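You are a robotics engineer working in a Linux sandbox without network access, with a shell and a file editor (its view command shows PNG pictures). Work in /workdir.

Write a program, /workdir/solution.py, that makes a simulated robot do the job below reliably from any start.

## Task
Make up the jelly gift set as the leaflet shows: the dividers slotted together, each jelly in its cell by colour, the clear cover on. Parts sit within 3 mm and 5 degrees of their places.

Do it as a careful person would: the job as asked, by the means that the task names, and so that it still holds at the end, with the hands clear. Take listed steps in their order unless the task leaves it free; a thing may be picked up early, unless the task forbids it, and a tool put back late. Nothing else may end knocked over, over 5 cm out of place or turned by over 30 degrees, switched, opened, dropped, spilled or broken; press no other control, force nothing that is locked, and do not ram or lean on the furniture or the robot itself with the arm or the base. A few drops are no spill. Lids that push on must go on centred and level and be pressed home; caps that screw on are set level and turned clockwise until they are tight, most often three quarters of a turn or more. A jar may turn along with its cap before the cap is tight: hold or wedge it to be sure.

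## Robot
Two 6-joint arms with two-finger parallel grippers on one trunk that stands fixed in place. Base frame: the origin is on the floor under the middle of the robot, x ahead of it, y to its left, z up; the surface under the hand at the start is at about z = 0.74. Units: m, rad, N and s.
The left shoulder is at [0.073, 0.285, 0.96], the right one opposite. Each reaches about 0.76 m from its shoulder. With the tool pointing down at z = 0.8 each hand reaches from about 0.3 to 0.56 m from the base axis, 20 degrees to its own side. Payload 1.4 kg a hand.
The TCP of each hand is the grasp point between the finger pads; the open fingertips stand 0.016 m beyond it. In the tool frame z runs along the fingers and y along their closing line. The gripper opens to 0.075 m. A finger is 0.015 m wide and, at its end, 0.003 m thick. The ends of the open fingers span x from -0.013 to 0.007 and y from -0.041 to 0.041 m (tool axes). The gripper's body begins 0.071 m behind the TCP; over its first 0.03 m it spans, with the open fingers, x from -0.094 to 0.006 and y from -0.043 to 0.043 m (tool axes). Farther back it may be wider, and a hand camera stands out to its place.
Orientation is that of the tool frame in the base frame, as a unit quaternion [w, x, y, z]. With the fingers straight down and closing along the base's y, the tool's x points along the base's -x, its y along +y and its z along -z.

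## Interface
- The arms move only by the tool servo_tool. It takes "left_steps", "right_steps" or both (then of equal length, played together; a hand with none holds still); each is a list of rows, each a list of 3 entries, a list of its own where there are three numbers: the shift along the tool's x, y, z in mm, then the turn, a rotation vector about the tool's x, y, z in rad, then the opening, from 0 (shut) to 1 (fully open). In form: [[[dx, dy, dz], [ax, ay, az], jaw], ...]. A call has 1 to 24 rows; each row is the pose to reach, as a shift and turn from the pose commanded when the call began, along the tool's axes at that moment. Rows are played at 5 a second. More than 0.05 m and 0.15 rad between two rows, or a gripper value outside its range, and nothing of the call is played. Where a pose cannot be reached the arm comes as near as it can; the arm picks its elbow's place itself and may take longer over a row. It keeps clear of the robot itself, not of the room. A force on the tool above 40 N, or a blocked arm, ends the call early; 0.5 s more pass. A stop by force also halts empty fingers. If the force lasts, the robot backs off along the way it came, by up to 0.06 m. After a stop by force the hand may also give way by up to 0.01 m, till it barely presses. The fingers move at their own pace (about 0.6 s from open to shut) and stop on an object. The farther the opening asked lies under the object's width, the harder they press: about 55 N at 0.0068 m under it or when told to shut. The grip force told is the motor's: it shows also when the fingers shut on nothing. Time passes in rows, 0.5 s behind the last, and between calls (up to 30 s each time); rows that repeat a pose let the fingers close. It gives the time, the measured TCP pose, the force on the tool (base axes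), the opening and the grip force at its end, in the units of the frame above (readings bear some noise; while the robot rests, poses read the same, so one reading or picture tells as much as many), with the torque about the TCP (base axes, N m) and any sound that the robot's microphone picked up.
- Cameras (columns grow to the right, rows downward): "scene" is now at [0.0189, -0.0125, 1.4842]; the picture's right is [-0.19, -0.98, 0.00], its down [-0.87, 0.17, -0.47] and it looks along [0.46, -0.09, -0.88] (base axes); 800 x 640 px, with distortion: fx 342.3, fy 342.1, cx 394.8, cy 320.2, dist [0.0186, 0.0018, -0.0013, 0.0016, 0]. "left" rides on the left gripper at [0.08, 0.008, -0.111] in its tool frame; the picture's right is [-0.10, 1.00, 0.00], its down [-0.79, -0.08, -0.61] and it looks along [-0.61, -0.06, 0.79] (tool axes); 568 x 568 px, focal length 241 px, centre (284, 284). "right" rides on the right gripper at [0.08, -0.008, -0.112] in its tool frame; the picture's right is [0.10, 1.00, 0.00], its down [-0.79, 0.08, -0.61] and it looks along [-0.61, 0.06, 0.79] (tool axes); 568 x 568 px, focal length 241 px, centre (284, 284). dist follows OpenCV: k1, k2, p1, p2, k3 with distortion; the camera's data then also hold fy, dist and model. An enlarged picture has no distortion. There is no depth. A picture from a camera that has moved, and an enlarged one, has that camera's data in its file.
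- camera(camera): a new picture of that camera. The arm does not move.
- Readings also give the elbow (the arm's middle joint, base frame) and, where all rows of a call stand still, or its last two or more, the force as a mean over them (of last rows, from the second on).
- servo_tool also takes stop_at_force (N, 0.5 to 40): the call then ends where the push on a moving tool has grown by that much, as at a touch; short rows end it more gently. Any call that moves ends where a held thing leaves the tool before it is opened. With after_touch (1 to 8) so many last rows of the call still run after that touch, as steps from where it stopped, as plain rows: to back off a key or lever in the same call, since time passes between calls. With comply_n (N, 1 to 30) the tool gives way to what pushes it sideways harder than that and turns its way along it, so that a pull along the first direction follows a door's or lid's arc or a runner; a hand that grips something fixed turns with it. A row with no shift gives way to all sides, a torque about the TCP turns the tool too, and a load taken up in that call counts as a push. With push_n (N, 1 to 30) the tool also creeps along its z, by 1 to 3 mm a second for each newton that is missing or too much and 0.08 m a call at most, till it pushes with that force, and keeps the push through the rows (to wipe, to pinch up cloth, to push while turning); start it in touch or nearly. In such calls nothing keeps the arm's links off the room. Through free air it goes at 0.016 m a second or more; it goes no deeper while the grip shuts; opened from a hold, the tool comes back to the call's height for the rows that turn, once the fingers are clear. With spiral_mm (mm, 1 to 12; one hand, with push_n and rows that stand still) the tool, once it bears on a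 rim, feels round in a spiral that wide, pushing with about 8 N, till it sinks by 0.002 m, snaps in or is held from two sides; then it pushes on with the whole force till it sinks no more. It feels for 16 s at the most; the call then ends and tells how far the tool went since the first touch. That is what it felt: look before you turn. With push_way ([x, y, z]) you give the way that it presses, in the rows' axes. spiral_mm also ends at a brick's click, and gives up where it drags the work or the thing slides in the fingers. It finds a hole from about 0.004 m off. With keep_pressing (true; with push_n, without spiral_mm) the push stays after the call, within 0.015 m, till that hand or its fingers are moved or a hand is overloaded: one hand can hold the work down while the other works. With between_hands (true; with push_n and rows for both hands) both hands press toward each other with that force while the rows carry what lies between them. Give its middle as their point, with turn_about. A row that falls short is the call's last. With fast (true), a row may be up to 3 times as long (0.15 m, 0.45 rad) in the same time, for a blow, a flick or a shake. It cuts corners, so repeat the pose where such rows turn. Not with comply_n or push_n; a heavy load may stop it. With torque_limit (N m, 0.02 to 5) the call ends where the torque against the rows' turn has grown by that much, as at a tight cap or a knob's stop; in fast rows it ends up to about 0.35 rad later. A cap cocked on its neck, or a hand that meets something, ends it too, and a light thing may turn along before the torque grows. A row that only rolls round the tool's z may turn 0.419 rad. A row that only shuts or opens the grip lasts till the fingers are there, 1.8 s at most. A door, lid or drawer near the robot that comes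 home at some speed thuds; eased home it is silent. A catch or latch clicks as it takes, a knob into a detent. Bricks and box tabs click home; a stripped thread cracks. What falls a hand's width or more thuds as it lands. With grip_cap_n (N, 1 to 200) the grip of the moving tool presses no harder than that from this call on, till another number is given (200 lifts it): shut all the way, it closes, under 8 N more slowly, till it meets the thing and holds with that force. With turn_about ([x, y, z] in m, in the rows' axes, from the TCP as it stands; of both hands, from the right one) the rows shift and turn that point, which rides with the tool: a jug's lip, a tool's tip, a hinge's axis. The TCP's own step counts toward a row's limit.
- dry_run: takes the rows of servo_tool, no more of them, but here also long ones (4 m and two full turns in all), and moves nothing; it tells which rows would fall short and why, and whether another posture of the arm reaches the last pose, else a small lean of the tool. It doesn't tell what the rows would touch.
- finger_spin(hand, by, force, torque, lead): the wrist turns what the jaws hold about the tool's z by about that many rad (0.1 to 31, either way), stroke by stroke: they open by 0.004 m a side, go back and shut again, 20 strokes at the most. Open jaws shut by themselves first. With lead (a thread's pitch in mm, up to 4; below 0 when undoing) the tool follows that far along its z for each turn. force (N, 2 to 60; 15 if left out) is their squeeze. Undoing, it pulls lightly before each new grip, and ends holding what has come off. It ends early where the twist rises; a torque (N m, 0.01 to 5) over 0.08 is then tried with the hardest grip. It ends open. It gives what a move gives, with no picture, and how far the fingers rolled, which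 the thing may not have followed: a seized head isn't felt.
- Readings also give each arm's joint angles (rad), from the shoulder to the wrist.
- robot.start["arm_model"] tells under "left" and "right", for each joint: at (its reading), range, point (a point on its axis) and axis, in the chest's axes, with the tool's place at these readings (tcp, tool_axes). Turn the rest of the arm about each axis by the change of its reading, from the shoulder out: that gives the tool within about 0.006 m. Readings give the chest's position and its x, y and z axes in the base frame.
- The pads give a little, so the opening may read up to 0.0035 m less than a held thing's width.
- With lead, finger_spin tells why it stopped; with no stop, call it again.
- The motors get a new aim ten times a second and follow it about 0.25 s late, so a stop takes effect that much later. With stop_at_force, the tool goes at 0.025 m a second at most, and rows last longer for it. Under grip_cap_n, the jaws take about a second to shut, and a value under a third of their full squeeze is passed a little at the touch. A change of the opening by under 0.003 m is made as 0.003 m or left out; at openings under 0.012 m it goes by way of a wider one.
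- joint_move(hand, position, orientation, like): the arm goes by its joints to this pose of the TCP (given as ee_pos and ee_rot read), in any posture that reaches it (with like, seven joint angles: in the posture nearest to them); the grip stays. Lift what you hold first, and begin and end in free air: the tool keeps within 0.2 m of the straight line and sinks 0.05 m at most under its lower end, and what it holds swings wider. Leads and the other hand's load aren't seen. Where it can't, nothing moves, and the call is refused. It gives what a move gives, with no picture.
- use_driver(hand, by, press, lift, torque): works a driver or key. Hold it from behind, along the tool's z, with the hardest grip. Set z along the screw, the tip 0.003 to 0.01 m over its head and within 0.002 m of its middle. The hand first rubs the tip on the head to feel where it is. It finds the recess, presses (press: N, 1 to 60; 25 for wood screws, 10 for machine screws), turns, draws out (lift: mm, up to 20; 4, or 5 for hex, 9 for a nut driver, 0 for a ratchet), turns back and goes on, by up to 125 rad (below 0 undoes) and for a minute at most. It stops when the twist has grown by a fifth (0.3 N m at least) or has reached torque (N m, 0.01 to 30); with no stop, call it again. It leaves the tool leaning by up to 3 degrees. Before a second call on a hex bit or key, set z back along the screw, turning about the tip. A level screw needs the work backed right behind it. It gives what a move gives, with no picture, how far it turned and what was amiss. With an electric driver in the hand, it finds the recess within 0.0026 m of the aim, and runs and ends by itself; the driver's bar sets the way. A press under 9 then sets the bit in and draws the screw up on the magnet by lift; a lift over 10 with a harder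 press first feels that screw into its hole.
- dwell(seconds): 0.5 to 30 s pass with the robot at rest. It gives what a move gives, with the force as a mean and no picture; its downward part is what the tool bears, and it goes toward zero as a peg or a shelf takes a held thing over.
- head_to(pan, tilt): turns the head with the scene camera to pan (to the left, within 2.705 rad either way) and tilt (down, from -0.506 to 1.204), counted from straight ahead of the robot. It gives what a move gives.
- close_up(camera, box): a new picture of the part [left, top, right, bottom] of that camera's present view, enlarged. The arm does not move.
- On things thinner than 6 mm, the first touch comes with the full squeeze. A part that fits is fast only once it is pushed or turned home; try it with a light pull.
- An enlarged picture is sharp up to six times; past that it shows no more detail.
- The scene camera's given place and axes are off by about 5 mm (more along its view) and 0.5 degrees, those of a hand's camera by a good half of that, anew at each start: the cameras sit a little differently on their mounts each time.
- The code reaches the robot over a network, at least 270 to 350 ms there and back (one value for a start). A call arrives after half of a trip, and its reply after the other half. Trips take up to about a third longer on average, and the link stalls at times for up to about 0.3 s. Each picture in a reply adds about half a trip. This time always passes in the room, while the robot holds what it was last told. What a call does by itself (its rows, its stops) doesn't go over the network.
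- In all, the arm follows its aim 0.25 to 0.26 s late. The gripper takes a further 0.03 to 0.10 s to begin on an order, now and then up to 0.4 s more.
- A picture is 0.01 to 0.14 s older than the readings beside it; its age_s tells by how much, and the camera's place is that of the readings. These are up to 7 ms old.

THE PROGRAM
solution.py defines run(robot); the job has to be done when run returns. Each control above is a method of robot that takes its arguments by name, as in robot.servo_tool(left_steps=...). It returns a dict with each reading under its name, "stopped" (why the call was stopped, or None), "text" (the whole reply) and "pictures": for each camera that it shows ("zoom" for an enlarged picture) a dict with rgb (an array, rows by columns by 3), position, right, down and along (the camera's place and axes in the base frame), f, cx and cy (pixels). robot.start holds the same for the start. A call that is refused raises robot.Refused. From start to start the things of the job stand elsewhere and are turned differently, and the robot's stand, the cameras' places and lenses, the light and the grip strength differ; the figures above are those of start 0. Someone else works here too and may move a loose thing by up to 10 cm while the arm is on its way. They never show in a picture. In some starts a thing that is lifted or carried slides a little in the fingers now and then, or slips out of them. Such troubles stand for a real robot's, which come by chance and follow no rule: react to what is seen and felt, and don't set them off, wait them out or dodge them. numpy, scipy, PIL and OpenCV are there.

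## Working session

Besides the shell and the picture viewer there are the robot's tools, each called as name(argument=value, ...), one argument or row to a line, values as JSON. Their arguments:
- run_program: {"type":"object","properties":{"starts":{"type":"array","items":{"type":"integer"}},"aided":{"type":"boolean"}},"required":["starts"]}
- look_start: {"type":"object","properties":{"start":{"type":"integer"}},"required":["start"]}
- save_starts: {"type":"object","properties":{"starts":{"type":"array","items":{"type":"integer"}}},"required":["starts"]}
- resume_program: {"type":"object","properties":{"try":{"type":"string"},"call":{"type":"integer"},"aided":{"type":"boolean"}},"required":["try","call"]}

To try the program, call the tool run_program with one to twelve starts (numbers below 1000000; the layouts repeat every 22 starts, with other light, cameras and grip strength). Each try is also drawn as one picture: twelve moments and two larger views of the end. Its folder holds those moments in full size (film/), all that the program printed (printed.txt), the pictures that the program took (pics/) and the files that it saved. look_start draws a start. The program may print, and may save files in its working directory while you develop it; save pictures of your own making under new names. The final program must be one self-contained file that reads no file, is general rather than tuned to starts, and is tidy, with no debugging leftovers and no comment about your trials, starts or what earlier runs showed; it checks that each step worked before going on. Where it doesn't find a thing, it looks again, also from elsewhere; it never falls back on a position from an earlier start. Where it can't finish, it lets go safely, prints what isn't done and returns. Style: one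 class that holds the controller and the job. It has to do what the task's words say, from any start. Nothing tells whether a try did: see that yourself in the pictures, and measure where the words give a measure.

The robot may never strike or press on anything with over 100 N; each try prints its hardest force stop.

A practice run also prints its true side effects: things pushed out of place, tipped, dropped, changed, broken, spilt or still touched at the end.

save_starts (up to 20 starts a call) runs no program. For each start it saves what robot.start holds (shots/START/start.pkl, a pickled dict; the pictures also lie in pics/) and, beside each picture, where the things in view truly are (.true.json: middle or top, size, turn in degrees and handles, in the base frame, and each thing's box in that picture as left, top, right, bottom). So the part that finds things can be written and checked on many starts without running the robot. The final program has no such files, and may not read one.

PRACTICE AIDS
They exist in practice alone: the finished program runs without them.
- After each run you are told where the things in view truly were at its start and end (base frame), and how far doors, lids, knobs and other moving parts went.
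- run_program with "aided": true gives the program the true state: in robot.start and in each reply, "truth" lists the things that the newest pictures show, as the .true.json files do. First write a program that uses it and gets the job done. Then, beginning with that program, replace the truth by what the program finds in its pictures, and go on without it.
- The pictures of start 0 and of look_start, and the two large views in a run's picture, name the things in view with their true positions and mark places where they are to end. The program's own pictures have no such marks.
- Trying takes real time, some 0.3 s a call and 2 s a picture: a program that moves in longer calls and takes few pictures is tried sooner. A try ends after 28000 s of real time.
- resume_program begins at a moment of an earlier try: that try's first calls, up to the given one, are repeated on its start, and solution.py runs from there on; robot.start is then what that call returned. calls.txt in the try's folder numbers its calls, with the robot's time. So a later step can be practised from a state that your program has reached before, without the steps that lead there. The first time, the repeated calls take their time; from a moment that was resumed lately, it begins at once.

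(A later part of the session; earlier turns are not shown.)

```bash
cd /workdir && cat src/1_geometry.py src/2_models.py
```

```text
"""Makes up the jelly gift set: five dividers, twelve jellies by colour, the clear cover.

Every part has a model of convex solids. Its edges are matched in the pictures, and one
Kalman filter keeps the parts' places together with the errors of the cameras and arms.
Units are m and rad, except for the models, which are given in mm.
"""
from functools import cache
from itertools import product
from types import SimpleNamespace as Record

import cv2
import numpy as np
from scipy import ndimage
from scipy.spatial import ConvexHull

TABLE = 0.74
SIDE = {"left": 1.0, "right": -1.0}


# ---------------------------------------------------------------- poses

def rotation(vector):
    return cv2.Rodrigues(np.asarray(vector, float))[0]


def rotation_vector(R):
    axis = np.array([R[2, 1] - R[1, 2], R[0, 2] - R[2, 0], R[1, 0] - R[0, 1]]) / 2
    sine = np.linalg.norm(axis)
    if sine < 1e-6 and np.trace(R) < 0:
        return cv2.Rodrigues(R)[0].ravel()
    return axis * np.arctan2(sine, (np.trace(R) - 1) / 2) / max(sine, 1e-15)


def pose(position=(0, 0, 0), R=np.eye(3)):
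    T = np.eye(4)
    T[:3, :3], T[:3, 3] = R, position
    return T


def upright(x, y, z=0.0, yaw=0.0):
    return pose((x, y, z), rotation((0, 0, yaw)))


def inverse(T):
    return pose(-T[:3, :3].T @ T[:3, 3], T[:3, :3].T)


def nudge(step):
    """The pose for a shift and a rotation vector."""
    return pose(step[:3], rotation(step[3:]))


def step_between(A, B):
    """The shift and rotation vector, in the axes of pose A, that lead to pose B."""
    D = inverse(A) @ B
    return np.r_[D[:3, 3], rotation_vector(D[:3, :3])]


def path_through(poses, pace):
    """Rows on straight lines from the first pose through the others, no more than pace apart."""
    rows = []
    for A, B in zip(poses, poses[1:]):
        step = step_between(A, B)
        count = int(max(np.linalg.norm(step[:3]) / pace, np.linalg.norm(step[3:]) / 0.13)) + 1
        rows += [A @ nudge(step * k / count) for k in range(1, count + 1)]
    return rows


def adjoint(T):
    """Carries a small step from the axes of pose T over to the axes that T is given in."""
    A = np.zeros((6, 6))
    A[:3, :3] = A[3:, 3:] = T[:3, :3]
    A[:3, 3:] = np.cross(T[:3, 3], T[:3, :3].T).T
    return A


def moved(T, points):
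    return np.asarray(points) @ T[:3, :3].T + T[:3, 3]


def raised(T, height):
    return pose((0, 0, height)) @ T


def yaw_of(T):
    return np.arctan2(T[1, 0], T[0, 0])


def lean_of(T):
    return np.arccos(np.clip(T[2, 2], -1, 1))


def wrapped(angle, period=2 * np.pi):
    return (angle + period / 2) % period - period / 2


def unit(vectors):
    return vectors / (np.linalg.norm(vectors, axis=-1, keepdims=True) + 1e-12)


def tool_pose(position, heading=0.0, tilt=0.0):
    """Fingers down, then tilted toward the heading; they close across the heading."""
    return pose(position, rotation((0, 0, heading)) @ rotation((0, np.pi - tilt, 0)))


# ---------------------------------------------------------------- the arms

JOINT_LOW = np.array([-2.58, -1.535, 0.42, -1.535, 0.035, -2.059])
JOINT_HIGH = np.array([3.01, 2.059, 3.054, 1.535, 3.106, 2.059])
UPPER_ARM, FOREARM, WRIST = 0.264, np.array([0.245, 0.0, 0.06]), 0.074
WRIST_IN_TOOL = np.array([-0.044, 0.0, -0.1663])
JOINT_AXES = (2, 1, 1, 1, 0, 2)
CAMERA_MOUNT = {"left": nudge((0.0799, 0.0080, -0.1112, -0.4957, -0.5480, 1.6022)),
                "right": nudge((0.0798, -0.0077, -0.1121, -0.5335, -0.4833, 1.4152))}


def shoulder(hand):
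    return np.array([0.06, 0.3 * SIDE[hand], 0.96])


def link_poses(hand, q):
    """The poses of the six links and of the tool, from the shoulder out."""
    side, right = SIDE[hand], np.pi / 2
    links = [pose(shoulder(hand), rotation((0, 0, -side * q[0])))]
    for offset, turn in (((0.02, 0, 0), (0, q[1], 0)),
                         ((0, 0, UPPER_ARM), (0, q[2] - right, 0)),
                         (FOREARM, (0, q[3] - right, 0)),
                         ((0, 0, -WRIST), (side * (q[4] - right), 0, 0)),
                         ((0, 0, 0), (0, 0, side * q[5])),
                         (WRIST_IN_TOOL, (0, np.pi, 0))):
        links.append(links[-1] @ pose(offset, rotation(turn)))
    return links


def joints_for(hand, T):
    """The joint angles for one tool pose or a stack of them; a stretched arm where out of reach."""
    side, R = SIDE[hand], T[..., :3, :3]
    x, y, z = np.moveaxis(T[..., :3, 3] + R @ WRIST_IN_TOOL - shoulder(hand), -1, 0)
    swing = np.arctan2(y, x)
    c, s = np.cos(swing)[..., None], np.sin(swing)[..., None]
    out, across = c * R[..., 0, :] + s * R[..., 1, :], c * R[..., 1, :] - s * R[..., 0, :]
    pitch = np.arctan2(out[..., 2], -R[..., 2, 2])
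    reach, height = np.hypot(x, y) - 0.02 - WRIST * np.sin(pitch), z + WRIST * np.cos(pitch)
    forearm = np.linalg.norm(FOREARM)
    cosine = (reach ** 2 + height ** 2 - UPPER_ARM ** 2 - forearm ** 2) / (2 * UPPER_ARM * forearm)
    bend = np.arccos(np.clip(cosine, -1, 1))
    lift = np.arctan2(reach, height) - np.arctan2(forearm * np.sin(bend), UPPER_ARM + forearm * np.cos(bend))
    elbow = bend + np.arctan2(FOREARM[2], FOREARM[0])
    return np.stack([-side * swing, lift, elbow, np.pi - pitch - lift - elbow,
                     np.pi / 2 + side * np.arcsin(np.clip(across[..., 2], -1, 1)),
                     side * np.arctan2(-across[..., 0], across[..., 1])], -1)


def joint_margin(q):
    """How far the joint nearest to its limit is from it; negative where out of reach."""
    return np.minimum(q - JOINT_LOW, JOINT_HIGH - q).min(-1)


# ---------------------------------------------------------------- models

TABLE_RGB = np.array([160.0, 153.0, 140.0])
WOOD, RACK_BROWN, DARK_GREY, RED_BROWN = (182, 156, 112), (108, 82, 54), (58, 55, 50), (110, 66, 42)
GLASS, RIBBON, GOLD, UNKNOWN = (144, 145, 135), (152, 51, 43), (170, 138, 70), (np.nan,) * 3
JELLY_RGB = {"orange": (189, 109, 26), "purple": (88, 53, 105), "green": (71, 140, 48),
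             "pink": (196, 138, 144), "yellow": (192, 172, 26), "red": (154, 41, 39)}
PATTERN = (("orange", "purple", "green", "pink"),
           ("yellow", "red", "red", "yellow"),
           ("pink", "green", "purple", "orange"))
PITCH, FLOOR, RACK_FLOOR, DIVIDER_HEIGHT, JELLY_HEIGHT = 0.054, 0.006, 0.008, 0.028, 0.044
DIVIDERS = ("long", "short")


def box(xs, ys, zs):
    return list(product(xs, ys, zs))


def prism(outline, ys):
    return [(x, y, z) for x, z in outline for y in ys]


def cone(radii, zs, sides=24):
    angles = np.arange(sides) * 2 * np.pi / sides
    return [(r * np.cos(a) / np.cos(np.pi / sides), r * np.sin(a) / np.cos(np.pi / sides), z)
            for r, z in zip(radii, zs) for a in angles]


def model(solids, spacing=4.0):
    """Joins convex solids, each (corners, colour), and spreads sample points over their edges."""
    planes, colours, corners, points, tangents = [], [], [], [np.zeros((0, 3))], [np.zeros((0, 3))]
    for vertices, colour in solids:
        hull = ConvexHull(np.array(vertices, float))
        faces = hull.equations[np.unique(hull.equations.round(5), axis=0, return_index=True)[1]]
        planes.append(faces * [1, 1, 1, 1e-3])
        colours.append(colour)
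        corners.append(hull.points * 1e-3)
        if colour is UNKNOWN:
            continue
        on_face = abs(hull.points @ faces[:, :3].T + faces[:, 3]) < 1e-4
        for i, j in zip(*np.nonzero(np.triu(on_face.astype(int) @ on_face.T >= 2, 1))):
            edge = hull.points[j] - hull.points[i]
            count = int(np.linalg.norm(edge) / spacing + 0.6)
            points.append(hull.points[i] + np.outer(np.arange(count) + 0.5, edge) / max(count, 1))
            tangents.append(np.tile(unit(edge), (count, 1)))
    sizes = [len(p) for p in planes]
    low, high = np.vstack(corners).min(0), np.vstack(corners).max(0)
    return Record(planes=np.vstack(planes), first=np.cumsum([0] + sizes[:-1]), corners=corners,
                  owner=np.repeat(np.arange(len(sizes)), sizes), colours=np.array(colours, float),
                  points=np.vstack(points) * 1e-3, tangents=np.vstack(tangents),
                  low=low, high=high, middle=(low + high) / 2, radius=np.linalg.norm(high - low) / 2)


def tray_model():
    solids = [box((-119.5, 119.5), (-92.5, 92.5), (0, 6))]
    section = ((109.5, 6), (109.5, 34), (111.6, 34), (113.6, 31), (113.6, 6))
    for quarter in range(4):
        inset, trim, grooves = (27, 0, (-54, 0, 54)) if quarter % 2 else (0, 27, (-27, 27))
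        wall = [[(x, end * (x - trim), z) for x, z in section for end in (-1, 1)]]
        for a, b in zip((None, *grooves), (*grooves, None)):
            wall.append([(x, y, z) for x in (106.5, 109.5) for gap, z in ((2, 6), (2, 32), (3.7, 34))
                         for y in (trim - 106.5 if a is None else a + gap, 106.5 - trim if b is None else b - gap)])
        solids += [moved(upright(0, 0, 0, quarter * np.pi / 2) @ pose((-inset, 0, 0)), piece) for piece in wall]
    return model([(piece, WOOD) for piece in solids], 6.0)


def divider_model(half, slots, slots_up, colour):
    outlines = [[(end * x, z) for end in (-1, 1) for x, z in ((half - 2, 0), (half, 2), (half, 14))]]
    for a, b in zip((-half, *np.add(slots, 2)), (*np.subtract(slots, 2), half)):
        outlines.append([(a, 14), (a, 26), (a + 2, 28), (b - 2, 28), (b, 26), (b, 14)])
    return model([(prism([(x, z if slots_up else 28 - z) for x, z in outline], (-1.5, 1.5)), colour)
                  for outline in outlines])


def jelly_model(rgb):
    """The translucent cup has no outline to trust; the lid and its printed ring have."""
    pale = 0.5 * np.array(rgb) + 0.5 * np.array((205, 195, 178))
    return model([(cone((16, 20), (0, 43), 12), UNKNOWN), (cone((22.5, 22.5), (43, 44)), rgb),
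                  (cone((13.75, 13.75), (44, 44.02)), pale), (cone((11.75, 11.75), (44.02, 44.04)), rgb)], 5.0)


def cover_model():
    bow = [prism(((0, 51.6), (end * 17.7, 51.6), (end * 23.2, 70.6), (0, 67.6)), (-6.7, 6.7)) for end in (-1, 1)]
    return model([(box((-117.3, 117.3), (-90.2, 90.2), (0, 51.6)), GLASS),
                  (box((-7, 7), (-90.5, 90.5), (0, 51.9)), RIBBON), (bow[0], GOLD), (bow[1], GOLD)], 5.0)


def fingertips_model():
    """The fully open fingers, of which the tips and the inner edges are matched."""
    tip = [(x, y, z) for xs, ys, z in (((6, -6.6), (0, 2.8), 16), ((6, -16.5), (0, 5.35), 2)) for x in xs for y in ys]
    blade = prism(((6, 2), (-16.5, 2), (-42.7, -35), (6, -35)), (0, 1))
    rest = box((-15, 8), (1, 8), (3,)) + box((-70, 8), (1, 30), (-60,))
    return model([((np.array(piece) + (0, 37.5, 0)) * (1, side, 1), colour) for side in (-1, 1)
                  for piece, colour in ((tip, DARK_GREY), (blade, DARK_GREY), (rest, UNKNOWN))], 1.5)


SHAPES = {"tray": tray_model(), "cover": cover_model(), "fingertips": fingertips_model(),
          "long": divider_model(109, (-54, 0, 54), True, DARK_GREY),
          "short": divider_model(82, (-27, 27), False, RED_BROWN),
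          "long rack": model([(box((-60, 60), (-34, 34), (0, 15)), RACK_BROWN)], 6.0),
          "short rack": model([(box((-60, 60), (-52, 52), (0, 15)), RACK_BROWN)], 6.0),
          **{colour: jelly_model(rgb) for colour, rgb in JELLY_RGB.items()}}
FINGER = np.array([(-6.6, 0, 16), (6, 0, 16), (-6.6, 3, 16), (6, 3, 16), (6, 7, -5), (-22, 3, -5),
                   (6, 0, -63), (6, 27, -63), (-80, 0, -63), (-80, 27, -63)])


@cache
def gripper_model(width):
    """The gripper as something that hides the view, a little larger than it is."""
    finger = np.vstack([FINGER + offset for offset in box((-2, 2), (-1.5, 2), (0, 2))]) + (0, 500 * width, 0)
    body = box((-96, 12), (-52, 52), (-190, -58))
    return model([(finger, UNKNOWN), (finger * (1, -1, 1), UNKNOWN), (body, UNKNOWN)])


ARM_LINKS = {1: model([(box((-55, 55), (-55, 55), (-50, 310)), UNKNOWN)]),
             2: model([(box((-45, 285), (-50, 50), (-40, 110)), UNKNOWN)]),
             3: model([(box((-45, 45), (-50, 50), (-110, 40)), UNKNOWN)]),
             6: model([(box((0, 104), (-24, 24), (-138, -106)), UNKNOWN)])}
```

```bash
cd /workdir && cat src/3_vision.py src/4_search.py
```

```text
# ---------------------------------------------------------------- matching edges

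LUMA_CHROMA = np.array([[0.2, 0.2, 0.2], [0.7, 0.0, -0.7], [-0.5, 1.0, -0.5]]) / TABLE_RGB


def pixels(view, points):
    """Where points in the camera's axes lie in its picture."""
    return view.centre + view.f * points[..., :2] / np.maximum(points[..., 2:], 1e-3)


def cast(eye, targets, bodies, shrink=0.0):
    """Follows rays from the eye through the targets into bodies, each (model, pose).

    Gives the depth of the first hit, as a share of the way to the target, and the colour there."""
    depth = np.full(len(targets), np.inf)
    colour = np.tile(TABLE_RGB, (len(targets), 1))
    rays = targets - eye
    directions = unit(rays)
    for shape, T in bodies:
        to_middle = moved(T, shape.middle) - eye
        near = np.nonzero(np.linalg.norm(np.cross(directions, to_middle), axis=1) < shape.radius)[0]
        if not len(near):
            continue
        normals = shape.planes[:, :3] @ T[:3, :3].T
        rate = (normals @ rays[near].T + 1e-12).astype(np.float32)
        along = (normals @ (T[:3, 3] - eye) - shape.planes[:, 3] - shrink).astype(np.float32)[:, None] / rate
        entry = np.where(rate < 0, along, -np.inf)
        enter = np.maximum.reduceat(entry, shape.first)
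        leave = np.minimum.reduceat(np.where(rate > 0, along, np.inf), shape.first)
        enter[(enter >= leave) | (enter < 0)] = np.inf
        hit = np.nonzero(enter.min(0) < depth[near])[0]
        solid, ray = enter[:, hit].argmin(0), near[hit]
        face = np.where(shape.owner[:, None] == solid, entry[:, hit], -np.inf).argmax(0)
        depth[ray] = enter[solid, hit]
        height = eye[2] + depth[ray] * rays[ray, 2] - TABLE
        shade = (0.8 + 0.2 * normals[face, 2]) * np.clip(0.78 + 6.5 * height, 0.78, 1)
        colour[ray] = shape.colours[solid] * shade[:, None]
    return depth, colour


def expected_edges(view, camera, shape, T, others):
    """The points on a thing's edges that should show, with the change of colour across them."""
    eye, bodies = camera[:3, 3], [(shape, T), *others]
    points = moved(T, shape.points)
    across = np.cross(shape.tangents @ T[:3, :3].T, unit(points - eye))
    local = moved(inverse(camera), points)
    spots = pixels(view, local)
    inside = (spots > 4).all(1) & (spots < view.size - 5).all(1) & (local[:, 2] > 0.02)
    chosen = np.nonzero(inside & (np.linalg.norm(across, axis=1) > 0.3))[0]
    chosen = chosen[cast(eye, points[chosen], bodies, 1e-4)[0] > 1]
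    aside = unit(across[chosen]) * 3e-4
    sides = cast(eye, np.vstack([points[chosen] + aside, points[chosen] - aside]), bodies)[1]
    contrast = np.subtract(*np.split(sides, 2)) @ LUMA_CHROMA.T
    clear = np.nan_to_num(np.linalg.norm(contrast, axis=1)) > 0.045
    chosen, aside, contrast = chosen[clear], aside[clear], contrast[clear]
    spots = spots[chosen]
    tangent = unit(pixels(view, moved(inverse(camera) @ T, (shape.points + 1e-4 * shape.tangents)[chosen])) - spots)
    normal = tangent[:, ::-1] * (1, -1)
    normal *= np.sign(((pixels(view, moved(inverse(camera), points[chosen] + aside)) - spots) * normal).sum(1))[:, None]
    x, y, z = local[chosen].T
    gain = np.c_[normal, -(normal[:, 0] * x + normal[:, 1] * y) / z] * (view.f / z)[:, None]
    gain = gain @ camera[:3, :3].T @ T[:3, :3]
    return Record(spots=spots, normal=normal, contrast=contrast, points=shape.points[chosen],
                  jacobian=np.c_[gain, np.cross(shape.points[chosen], gain)])


def edge_candidates(view, edges, reach):
    """Along each point's normal, the offsets and strengths of the best fitting colour steps."""
    offsets = np.arange(-np.ceil(reach) - 1, np.ceil(reach) + 1.1, 0.5)
    line = edges.spots[:, None] + edges.normal[:, None] * offsets[:, None]
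    tangent = (edges.normal[:, ::-1] * (1, -1))[:, None]
    profile = sum(cv2.remap(view.channels, (line + k * tangent).astype(np.float32), None, cv2.INTER_CUBIC,
                            borderMode=cv2.BORDER_REPLICATE) for k in (-1.5, 0, 1.5)) / 3
    change = (profile[:, 2:] - profile[:, :-2]) * 2.5
    response = np.maximum((change * unit(edges.contrast)[:, None]).sum(2), 1e-9)
    likeness = response / (np.linalg.norm(change, axis=2) + 1e-6)
    wanted = 0.015 + 0.2 * np.linalg.norm(edges.contrast, axis=1)[:, None]
    strength = (response ** 2 / (response ** 2 + wanted ** 2) * likeness ** 2)[:, 1:-1]
    before, here, after = response[:, :-2], response[:, 1:-1], response[:, 2:]
    strength *= (here > before) & (here >= after)
    place = offsets[2:-2] + 0.25 * (before - after) / np.minimum(before - 2 * here + after, -1e-9)
    best = np.argsort(-strength, axis=1)[:, :int(2 + reach / 10)]
    return np.take_along_axis(place, best, 1), np.take_along_axis(strength, best, 1)


def align(view, edges, mean, root, spread):
    """Finds the step of a thing's pose that lays its edges best on the picture's.

    The prior is mean + root @ (unit noise). The search begins at many steps, drawn spread
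    times as widely as the prior. Gives what the picture says of the step in information form."""
    J = edges.jacobian @ root
    width = np.percentile(np.linalg.norm(J, axis=1), 90) * spread
    places, strengths = edge_candidates(view, edges, np.clip(3 * width, 3, 90))
    prior = np.linalg.solve(root, mean)
    steps = np.random.default_rng(0).normal(size=(int(np.clip(12 * width, 1, 96)), 6)) * spread
    steps[0] = 0
    worth = min(0.5, 40 / len(J))
    blurs = np.geomspace(max(0.6 * width, 1.0), 0.7, 5 + int(3 * np.log1p(width)))
    for blur in blurs:
        misses = places - (steps @ J.T)[:, :, None]
        weights = strengths * np.exp(-0.5 * np.minimum((misses / blur) ** 2, 60))
        found = weights.sum(2)
        weights /= found[:, :, None] + 0.15
        gains = weights.sum(2) * worth / blur ** 2
        pull = (weights * places).sum(2) @ J * worth / blur ** 2 + prior
        steps = np.linalg.solve((J.T * gains[:, None]) @ J + np.eye(6), pull[..., None])[..., 0]
    best = np.argmax(worth * np.log1p(found / 0.15).sum(1) - 0.25 * ((steps - prior) ** 2).sum(1))
    return Record(information=(edges.jacobian.T * gains[best]) @ edges.jacobian, found=found[best] > 0.2,
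                  pull=np.linalg.solve(root.T, pull[best] - prior), width=width)


def view_of(picture):
    """A picture with its camera's stated pose and with the colour channels used for matching."""
    U, _, V = np.linalg.svd(np.array([picture["right"], picture["down"], picture["along"]]).T)
    rgb = np.asarray(picture["rgb"], np.float32)
    return Record(rgb=rgb, stated=pose(picture["position"], U @ V), f=picture["f"],
                  centre=np.array([picture["cx"], picture["cy"]]), size=np.array(rgb.shape[1::-1]),
                  channels=cv2.GaussianBlur(rgb @ LUMA_CHROMA.T.astype(np.float32), (0, 0), 0.7))


# ---------------------------------------------------------------- searching the table

CELL = 0.002
GRID = np.stack(np.meshgrid(np.arange(0.15, 0.95, CELL), np.arange(-0.72, 0.6, CELL), indexing="ij"), -1)
TINTS = {"table": TABLE_RGB, "shadow": 0.72 * TABLE_RGB, "floor": (60, 68, 48), "wood": (167, 145, 109),
         "shaded wood": (125, 100, 64), "long": (55, 46, 37), "short": (91, 57, 36), "rack": (91, 68, 44),
         "bow": (166, 137, 71), **JELLY_RGB}
# For each kind: its tints, and the height, half length and half width of the patch that it makes.
PATCHES = {"tray": (("wood", "shaded wood", "bow"), 0.018, 0.119, 0.093),
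           "cover": (("red", "bow"), 0.052, 0.007, 0.090),
           "short rack": (("rack", "short", "long"), 0.012, 0.062, 0.054),
           "long rack": (("rack", "short", "long"), 0.012, 0.062, 0.036),
           "long": (("long",), 0.025, 0.109, 0.005),
           "short": (("short",), 0.025, 0.082, 0.005),
           **{colour: ((colour,), JELLY_HEIGHT, 0.0225, 0.0225) for colour in JELLY_RGB}}


def from_above(image, view, camera, height):
    """Lays a picture on a level plane over the table; 0 where the plane is out of view."""
    points = np.dstack([GRID, np.full(GRID.shape[:2], TABLE + height)])
    return cv2.remap(image, pixels(view, moved(inverse(camera), points)).astype(np.float32), None, cv2.INTER_LINEAR)


def tints_of(view):
    """For each tint, how well each pixel has it, with the table taken for the white balance."""
    samples = view.rgb[::4, ::4].reshape(-1, 3)
    grey = samples[np.ptp(samples, axis=1) <= np.maximum(0.27 * samples.max(1), np.ptp(samples, axis=1).min())]
    white = np.median(grey[grey.sum(1) >= 0.7 * np.percentile(grey.sum(1), 90)], axis=0) + 1
    axes = np.array([[0.15, 0.15, 0.15], [0.7, 0.0, -0.7], [-0.7, 1.4, -0.7]])
    seen, known = ((np.log(np.maximum(rgb, 0.2) + 0.3) @ axes.T).astype(np.float32)
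                   for rgb in (cv2.GaussianBlur(view.rgb, (0, 0), 1.0) / white, list(TINTS.values()) / TABLE_RGB))
    scores = (2 * seen @ known.T - (known ** 2).sum(1)) / (2 * 0.04 ** 2)
    weights = np.exp(scores - scores.max(2, keepdims=True))
    return dict(zip(TINTS, np.moveaxis(weights / weights.sum(2, keepdims=True), 2, 0)))


def patches(kind, sights, count):
    """The most likely places (x, y, yaw) of a kind of thing in sights, each (view, camera, tints)."""
    names, height, length, width = PATCHES[kind]
    image = np.max([from_above(sum(tints[name] for name in names), view, camera, height)
                    for view, camera, tints in sights], axis=0)
    steps = np.arange(-(reach := int((np.hypot(length, width) + 0.02) / CELL)), reach + 1) * CELL
    x, y = np.meshgrid(steps, steps, indexing="ij")
    yaws = np.radians(np.arange(0, 1 if kind in JELLY_RGB else 180, 3))
    scores = []
    for yaw in yaws:
        along, across = x * np.cos(yaw) + y * np.sin(yaw), y * np.cos(yaw) - x * np.sin(yaw)
        beyond = np.hypot(x, y) - length if kind in JELLY_RGB else np.maximum(abs(along) - length, abs(across) - width)
        inside, around = (beyond > -0.014) & (beyond < 0), (beyond > 0.003) & (beyond < 0.012)
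        scores.append(cv2.filter2D(image, -1, inside / inside.sum() - around / around.sum(),
                                   borderType=cv2.BORDER_CONSTANT))
    best, yaw = np.max(scores, axis=0), yaws[np.argmax(scores, axis=0)]
    peaks = (best == ndimage.maximum_filter(best, 17)) & (best > 0.2)
    return np.c_[GRID[peaks], yaw[peaks]][np.argsort(-best[peaks])[:count]]


def ground_from(sights, bodies):
    """The height of what is not part of the job: the leaflet, other goods, the table's edge."""
    seen, bare, printed = np.zeros((3, *GRID.shape[:2]), bool)
    for view, camera, tints in sights:
        known = np.zeros(view.rgb.shape[:2], np.uint8)
        for shape, T in bodies:
            outline = pixels(view, moved(inverse(camera) @ T, np.vstack(shape.corners)))
            cv2.fillConvexPoly(known, cv2.convexHull(outline.astype(np.int32)), 1)
        known = cv2.dilate(known, np.ones((15, 15))) > 0
        grey = np.log(cv2.GaussianBlur(view.rgb.mean(2), (0, 0), 0.6) + 10)
        lines = cv2.morphologyEx(grey, cv2.MORPH_BLACKHAT, np.ones((5, 5))) > 0.06
        paper = cv2.dilate(tints["table"], np.ones((25, 25))) > 0.8
        for total, image in ((seen, np.ones_like(known)), (bare, known | (tints["table"] + tints["shadow"] > 0.5)),
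                             (printed, ndimage.maximum_filter(lines & paper & ~known, 3))):
            total |= from_above(image.astype(np.uint8), view, camera, 0.0) > 0
    ground = np.where(ndimage.binary_opening(~(seen & bare), iterations=3), TABLE + 0.02, TABLE).astype(np.float32)
    printed = ndimage.binary_opening(ndimage.binary_closing(printed, iterations=9), iterations=9)
    sheets, count = ndimage.label(printed)
    for sheet in (sheets == k + 1 for k in range(count)):
        if sheet.sum() * CELL ** 2 > 0.008:
            foot = cv2.fillConvexPoly(np.zeros(sheet.shape, np.uint8),
                                      cv2.convexHull(np.argwhere(sheet)[:, ::-1].astype(np.int32)), 1)
            behind = np.cumsum(np.maximum.accumulate(cv2.dilate(foot, np.ones((9, 9))), axis=0), axis=0)
            ground = np.maximum(ground, (TABLE + np.minimum(1.3 * CELL * behind, 0.25)).astype(np.float32))
    return ground
```

```bash
cd /workdir && cat src/5_planning.py src/6_filter.py src/7a_sensing.py
```

```text
# ---------------------------------------------------------------- grasps and room for them

CLEARANCES = ((1, np.inf), (2, 4.0), (4, 1.5), (8, 0.4))  # mm, and the cost of having less
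HOVER = 0.04


def height_map(ground, bodies):
    """The top of whatever stands on the table, at each millimetre."""
    heights = np.zeros(np.multiply(ground.shape, 2), np.float32)
    solids = [moved(T, corners) for shape, T in bodies for corners in shape.corners]
    for corners in sorted(solids, key=lambda corners: corners[:, 2].max()):
        outline = cv2.convexHull(((corners[:, :2] - GRID[0, 0]) * 16000)[:, ::-1].astype(np.int32))
        cv2.fillConvexPoly(heights, outline, corners[:, 2].max(), shift=4)
    return np.maximum(heights, cv2.resize(ground, heights.shape[::-1], interpolation=cv2.INTER_NEAREST))


def widened(heights, mm):
    return cv2.dilate(heights, cv2.getStructuringElement(cv2.MORPH_ELLIPSE, (2 * mm + 1,) * 2))


def depth_in(heights, poses, points):
    """For each pose, how deep the deepest of its points lies under the heights."""
    x, y, z = np.moveaxis(poses[:, :3, :3].astype(np.float32) @ points.T.astype(np.float32)
                          + poses[:, :3, 3:].astype(np.float32), 1, 0)
    rows = np.clip((x - GRID[0, 0, 0]) * 1000 + 0.5, 0, heights.shape[0] - 1).astype(int)
    columns = np.clip((y - GRID[0, 0, 1]) * 1000 + 0.5, 0, heights.shape[1] - 1).astype(int)
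    return (heights[rows, columns] - z).max(1)


@cache
def gripper_points(width):
    """Points on the outside of the fingers, the gripper's body and its camera."""
    points = []
    for z in (*range(16, -12, -3), *range(-14, -64, -8)):
        back = np.interp(z, (-63, -35, 2, 16), (-80, -42.7, -16.5, -6.6))
        thick = np.interp(z, (-63, -5, 2, 16), (27, 7, 5.35, 2.8))
        points += [(x, side * (500 * width + y), z) for x in np.linspace(back, 6, 6) for y in (0, thick) for side in (-1, 1)]
    points += box(np.linspace(-94, 6, 8), np.linspace(-43, 43, 7), (-68,))
    points += box((6,), np.linspace(-43, 43, 7), np.linspace(-130, -80, 4))
    points += box(np.linspace(16, 76, 6), (-15, 0, 15), (-119,))
    camera = moved(pose((88, 0, -122), rotation((0, -0.656, 0))), box((-11, 0, 11), (-19, -6, 6, 19), (-11, 0, 11)))
    return np.vstack([points, camera]) * 1e-3


def grasp_set(holds, turns, opening, release):
    """The grasps of a thing that looks the same in so many turns, and how much wider the fingers open.

    Each hold is (spot on the thing, that spot on the tool, width, heading, tilt in degrees, cost)."""
    spots, pads, widths, headings, tilts, costs = map(np.array, zip(*holds))
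    tools = [tool_pose(spot, heading, np.radians(tilt)) @ pose(-pad)
             for spot, pad, heading, tilt in zip(spots, pads, headings, tilts)]
    return Record(tools=np.array(tools), widths=widths, costs=costs + (tilts / 40) ** 2, opening=opening, release=release,
                  turns=np.array([upright(0, 0, 0, 2 * np.pi * k / turns) for k in range(turns)]))


def divider_grasps(offsets):
    return grasp_set([((x, 0, 0.021), PAD, 0.003, 0, tilt, (x / 0.05) ** 2)
                      for x in offsets for tilt in range(-30, 56, 5)], 2, 0.014, 0.011)


PAD = (0, 0, 0.009)
WALL_SPOTS = [*product((-0.081, -0.027, 0.027, 0.081), (-0.083, 0.083), (0, np.pi)),
              *product((-0.11, 0.11), (-0.054, 0, 0.054), (-np.pi / 2, np.pi / 2))]
GRASPS = {"long": divider_grasps((-0.081, -0.054, -0.027, 0, 0.027, 0.054)),
          "short": divider_grasps((-0.054, 0, 0.054)),
          "cover": grasp_set([((0, 0, z), PAD, width, heading, tilt, cost) for tilt in range(-20, 61, 5) for z, width, heading, cost
                              in ((0.0625, 0.0134, 0, 0), (0.064, 0.046, np.pi / 2, 1.5))], 2, 0.016, 0.014),
          "tray": grasp_set([((x, y, 0.027), PAD, 0.007, heading, tilt, 0)
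                             for x, y, heading in WALL_SPOTS for tilt in range(0, 51, 10)], 1, 0.014, 0.012),
          **dict.fromkeys(JELLY_RGB, grasp_set([((0, 0, 0.0435), (-0.002, 0, 0.005), 0.045, 0, tilt, 0)
                                                for tilt in range(0, 61, 5)], 48, 0.011, 0.006))}


def footprint(shape):
    """Points all over the ground that a thing needs."""
    xs, ys = (np.linspace(-half, half, int(half / 0.004) + 2) for half in shape.high[:2])
    return np.array(box(xs, ys, (0.0,)))


def room_cost(levels, tools, width):
    """What it costs in clearance to have the gripper at each of these poses."""
    costs, tight = np.zeros(len(tools)), np.arange(len(tools))
    for (mm, cost), heights in zip(CLEARANCES[::-1], levels[::-1]):
        tight = tight[depth_in(heights, tools[tight], gripper_points(round(width, 4))) > -0.0005 * mm]
        costs[tight] = cost
    return costs


def places():
    """The leaflet's steps, each a list of places in the tray."""
    def place(kind, x, y, yaw=0.0):
        return Record(kind=kind, T=upright(x * PITCH, y * PITCH, FLOOR, yaw))

    return [[place("long", 0, y) for y in (0.5, -0.5)],
            [place("short", x, 0, np.pi / 2) for x in (-1, 0, 1)],
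            *([place(colour, column - 1.5, 1 - row) for column, colour in enumerate(colours)]
              for row, colours in enumerate(PATTERN)),
            [place("cover", 0, 0)]]


# ---------------------------------------------------------------- the controller and the job

SCENE_ERROR = np.array([0.005, 0.005, 0.008, 0.009, 0.009, 0.009])
MOUNT_ERROR = np.array([0.003, 0.003, 0.003, 0.005, 0.005, 0.005])
SHOULDER_ERROR = np.array([0.002, 0.002, 0.002, 0.005, 0.005, 0.005])
LINK_ERROR = np.array([0.0007, 0.0007, 0.0007, 0.003, 0.003, 0.003])
JOINT_OFFSET = np.array([0.015, 0.015, 0.02, 0.035, 0.035, 0.035])
JOINT_PLAY = np.array([0.0014, 0.0005, 0.0004, 0.0008, 0.0008, 0.0008])
JOINT_SAG = np.array([0.0, 0.015, 0.015, 0.015, 0.015, 0.0])
SUPPORT, DOUBT = 0.45, 0.25  # shares of a thing's edges: enough to learn from, too few to be there
FIT = 0.7  # share of the allowed error within which a part counts as in its place
EASY, DETOUR_COST = 9.0, 1.0
PARTS = {"tray": 1, "cover": 1, "short rack": 1, "long rack": 1, "short": 3, "long": 2, **dict.fromkeys(JELLY_RGB, 2)}
OPEN = 0.075
PARKED = {"left": tool_pose((0.25, 0.45, 0.98), 0.65), "right": tool_pose((0.16, -0.54, 0.98), -1.1)}
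TRAINING = ((0.0, 0.1, 0.92), (0.6, 0.35, 0.9), (-0.7, 0.35, 0.89), (0.0, 0.7, 0.88))  # turn, tilt, height
FINGERTIP_BOX = [195, 235, 375, 345]
GRIPPED = np.array([0.001, 0.0002, 0.001, 0.003, 0.02, 0.003])
SLIDE = np.array([0.003, 0.0, 0.003, 0.0, 0.04, 0.0])
SEATED = np.array([0.0015, 0.0015, 0.001, 0.015, 0.01, 0.01])


def require(condition, trouble):
    if not condition:
        raise RuntimeError(trouble)


def flat(shift, turn):
    """The uncertainty of a thing that stands on something level."""
    return np.array([shift, shift, 1e-4, 3e-4, 3e-4, turn])


class GiftSet:
    """Drives the robot and does the job."""

    def __init__(self, robot):
        self.robot = robot
        self.mean, self.covariance = np.zeros(0), np.zeros((0, 0))
        self.scene_states = self.new_states(SCENE_ERROR)
        self.arms = {hand: self.new_arm(hand) for hand in SIDE}
        self.roster = [self.new_thing(kind) for kind, count in PARTS.items() for _ in range(count)]
        self.tray, self.steps = self.roster[0], places()
        self.ground = np.full(GRID.shape[:2], TABLE, np.float32)
        self.head = view_of(robot.start["pictures"]["scene"])
        self.note(robot.start)

    @property
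    def things(self):
        return [thing for thing in self.roster if thing.found]

    def bodies(self, without=None):
        return [(thing.shape, self.where(thing)) for thing in self.things if thing is not without]

    # ------------------------------------------------------------ the filter

    def new_states(self, sigmas):
        states = len(self.mean) + np.arange(len(sigmas))
        self.mean, self.covariance = np.pad(self.mean, (0, len(states))), np.pad(self.covariance, (0, len(states)))
        self.covariance[states, states] = np.square(sigmas)
        return states

    def new_arm(self, hand):
        """An arm whose links, joints and camera all lie a little off from what is read."""
        links = [self.new_states(np.r_[LINK_ERROR, offset, play, sag])
                 for offset, play, sag in zip(JOINT_OFFSET, JOINT_PLAY, JOINT_SAG)]
        return Record(hand=hand, kind="arm", q=np.zeros(6), jaw=1.0, held=None, parked=False, trained=False,
                      links=links, offsets=np.array(links)[:, 6], play=np.array(links)[:, 7],
                      base=self.new_states(SHOULDER_ERROR), mount=self.new_states(MOUNT_ERROR))

    def new_thing(self, kind, parent=None, T=upright(0, 0, 0, -0.9)):
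        return Record(kind=kind, shape=SHAPES[kind], parent=parent, T=T, found=False, support=None,
                      states=self.new_states(np.full(6, 1e-4)))

    def restate(self, thing, T, sigmas, parent=None):
        """Forgets where a thing was: it is now at about T, and rides on the parent."""
        thing.parent, thing.T = parent, inverse(self.where(parent)) @ T
        self.mean[thing.states] = self.covariance[thing.states] = self.covariance[:, thing.states] = 0
        self.loosen(thing, sigmas)

    def loosen(self, thing, sigmas):
        """Allows that a thing has moved. For a held thing, the sigmas are about the tool's axes."""
        held = any(arm.held is thing for arm in self.arms.values())
        root = (adjoint(inverse(thing.T)) if held else np.eye(6)) * sigmas
        self.covariance[np.ix_(thing.states, thing.states)] += root @ root.T

    def note(self, reply):
        """Takes in the readings of a reply. A joint that has moved lies anew in its play."""
        for hand, arm in self.arms.items():
            if hand + "_ee_pos" not in reply:
                continue
            q = np.delete(reply[hand + "_joint angles"], 2)
            kept = 0.9 * np.exp(-abs(q - arm.q) / 0.003)
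            self.mean[arm.play] *= kept
            self.covariance[arm.play] *= kept[:, None]
            self.covariance[:, arm.play] *= kept
            self.covariance[arm.play, arm.play] += (1 - kept ** 2) * JOINT_PLAY ** 2
            w, *xyz = reply[hand + "_ee_rot"]
            turn = unit(np.array(xyz)) * 2 * np.arctan2(np.linalg.norm(xyz), w)
            arm.q, arm.read = q, pose(reply[hand + "_ee_pos"], rotation(turn))
            arm.width, arm.force = reply[hand + "_width"], np.array(reply[hand + "_contact_force"])

    def arm_chain(self, arm, q):
        """The steps from the base to the tool, each (pose, states, how the states nudge it)."""
        links = [pose(shoulder(arm.hand)), *link_poses(arm.hand, q)]
        chain = [(links[0], arm.base, np.eye(6))]
        for k, axis in enumerate(JOINT_AXES):
            lever = np.cross(links[k + 1][:3, axis], links[-1][:3, 3] - links[k + 1][:3, 3])[2]
            effect = np.c_[np.eye(6), np.outer(np.eye(6)[3 + axis], (1, 1, lever))]
            chain.append((inverse(links[k]) @ links[k + 1], arm.links[k], effect))
        return chain + [(inverse(links[-2]) @ links[-1], [], np.zeros((6, 0)))]

    def chain(self, thing):
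        if thing is None:
            return []
        if thing.kind == "arm":
            rest = inverse(link_poses(thing.hand, thing.q)[-1]) @ thing.read
            return self.arm_chain(thing, thing.q) + [(rest, [], np.zeros((6, 0)))]
        return self.chain(thing.parent) + [(thing.T, thing.states, np.eye(6))]

    @staticmethod
    def follow(chain, x):
        """The pose at a chain's end for the state x, and how a change of x steps it."""
        T, H = np.eye(4), np.zeros((6, len(x)))
        for fixed, states, effect in chain:
            link = fixed @ nudge(effect @ x[states])
            T, H = T @ link, adjoint(inverse(link)) @ H
            H[:, states] += effect
        return T, H

    def where(self, thing):
        return self.follow(self.chain(thing), self.mean)[0]

    def eye(self, view):
        return self.follow(view.chain, self.mean)[0]

    def screens(self, view, thing):
        """What may hide a thing or lie behind it in a view."""
        bodies = self.bodies(without=thing)
        if thing.kind == "fingertips":
            return bodies
        for arm in self.arms.values():
            links = link_poses(arm.hand, arm.q)[:-1] + [self.where(arm)]
            bodies.append((gripper_model(round(arm.width, 3)), links[-1]))
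            if view.arm is not arm:
                bodies += [(shape, links[k]) for k, shape in ARM_LINKS.items()]
        return bodies

    def observe(self, view, thing, spread=1.0):
        """Matches a thing in a view, and learns from it if enough of its edges are there.

        Gives the share of the edges that was found, or None if the view doesn't show the thing."""
        chain, others = self.chain(thing), self.screens(view, thing)
        floor = np.diag(np.repeat((1e-4, 1e-4 / thing.shape.radius), 3) ** 2)
        x = self.mean
        while True:
            (camera, Hc), (T, H) = self.follow(view.chain, x), self.follow(chain, x)
            H = H - adjoint(inverse(T) @ camera) @ Hc
            cross = self.covariance @ H.T
            S, mean = H @ cross + 1e-12 * np.eye(6), H @ (self.mean - x)
            edges = expected_edges(view, camera, thing.shape, T, others)
            if len(edges.spots) < 20:
                return None
            match = align(view, edges, mean, np.linalg.cholesky(S), spread)
            soften = np.linalg.inv(np.eye(6) + match.information @ floor)
            information = soften @ match.information
            gain = cross @ np.linalg.inv(np.eye(6) + information @ S)
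            x = self.mean + gain @ (soften @ match.pull - information @ mean)
            if match.width < 1:
                break
            spread *= max(0.2, 0.5 / match.width)
        share = np.average(match.found, weights=np.minimum(np.linalg.norm(edges.contrast, axis=1), 0.25))
        if share >= SUPPORT:
            covariance = self.covariance - gain @ information @ cross.T
            self.mean, self.covariance = x, (covariance + covariance.T) / 2
        return share

    # ------------------------------------------------------------ looking

    def picture(self, camera, part=None):
        """A view tied to its camera. A hand's picture also tells the hand's place most exactly."""
        reply = self.robot.close_up(camera=camera, box=part) if part else self.robot.camera(camera=camera)
        view = view_of(reply["pictures"]["zoom" if part else camera])
        view.arm, view.chain = self.arms.get(camera), [(view.stated, self.scene_states, np.eye(6))]
        if view.arm:
            view.arm.read = view.stated @ inverse(CAMERA_MOUNT[camera])
            view.chain = self.chain(view.arm) + [(CAMERA_MOUNT[camera], view.arm.mount, np.eye(6))]
        return view

    def overhead(self, points):
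        """An enlarged picture from the head that holds these points."""
        spots = np.clip(pixels(self.head, moved(inverse(self.head.stated), points)), 0, self.head.size)
        return self.picture("scene", np.r_[spots.min(0), spots.max(0)].astype(int).tolist())

    def study(self, view):
        """Matches all things in a view, the large and near ones first, and notes their support."""
        eye = self.eye(view)[:3, 3]
        for thing in sorted(self.things, key=lambda t: np.linalg.norm(self.where(t)[:3, 3] - eye) / t.shape.radius):
            thing.support = self.observe(view, thing)

    def in_tray(self, point):
        return self.tray.found and (abs(moved(inverse(self.where(self.tray)), point)[:2]) < (0.11, 0.083)).all()

    def search(self, thing, sights):
        """Tries the patches that look like a thing, and a divider's rack, until one has its edges."""
        guesses = list(patches(thing.kind, sights, 5))
        for rack in (self.where(other) for other in self.things if other.kind == thing.kind + " rack"):
            slots = 0.036 * (np.arange(PARTS[thing.kind]) - (PARTS[thing.kind] - 1) / 2)
            guesses[:0] = [(*moved(rack, (0, y, 0))[:2], yaw_of(rack)) for y in slots]
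        others = [self.where(other) for other in self.things if other.kind.split()[-1] == thing.kind.split()[-1]]
        before = yaw_of(self.where(thing))

        def taken(T):
            return any((abs((inverse(other) @ T)[:2, 3]) < thing.shape.high[:2] + 0.01).all() for other in others)

        for x, y, yaw in guesses:
            inside = self.in_tray((x, y, TABLE))
            height = FLOOR if inside else RACK_FLOOR if thing.kind in DIVIDERS else 0.0
            T = upright(x, y, TABLE + height, before + wrapped(yaw - before, np.pi))
            if taken(T):
                continue
            self.restate(thing, T, flat(0.1, 1e-3 if thing.kind in JELLY_RGB else 0.7), self.tray if inside else None)
            off_centre = [abs(pixels(view, moved(inverse(camera), T[:3, 3])) / view.size - 0.5).max()
                          for view, camera, _ in sights]
            share = self.observe(sights[np.argmin(off_centre)][0], thing, spread=0.05)
            if (share or 0) >= SUPPORT and not taken(self.where(thing)):
                thing.found, thing.home = True, self.where(thing)
                return

    def take_stock(self, views):
        """Checks that each thing is where it was, and searches for those that are not."""
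        tints = [tints_of(view) for view in views]
        for thing in self.roster:
            if thing.found:
                self.loosen(thing, flat(0.001, 0.005))
                shares = [share for view in views if (share := self.observe(view, thing)) is not None]
                thing.found = max(shares, default=1) > DOUBT
            if not thing.found:
                self.search(thing, [(view, self.eye(view), tint) for view, tint in zip(views, tints)])
        return [(view, self.eye(view), tint) for view, tint in zip(views, tints)]

    def survey(self):
        """Takes stock with the arms out of the way."""
        for arm in self.arms.values():
            self.park(arm)
        views = [self.overhead(box((0.2, 0.82), ys, (TABLE + 0.02,))) for ys in ((-0.15, 0.47), (-0.64, -0.05))]
        self.ground = ground_from(self.take_stock(views), self.bodies())
```

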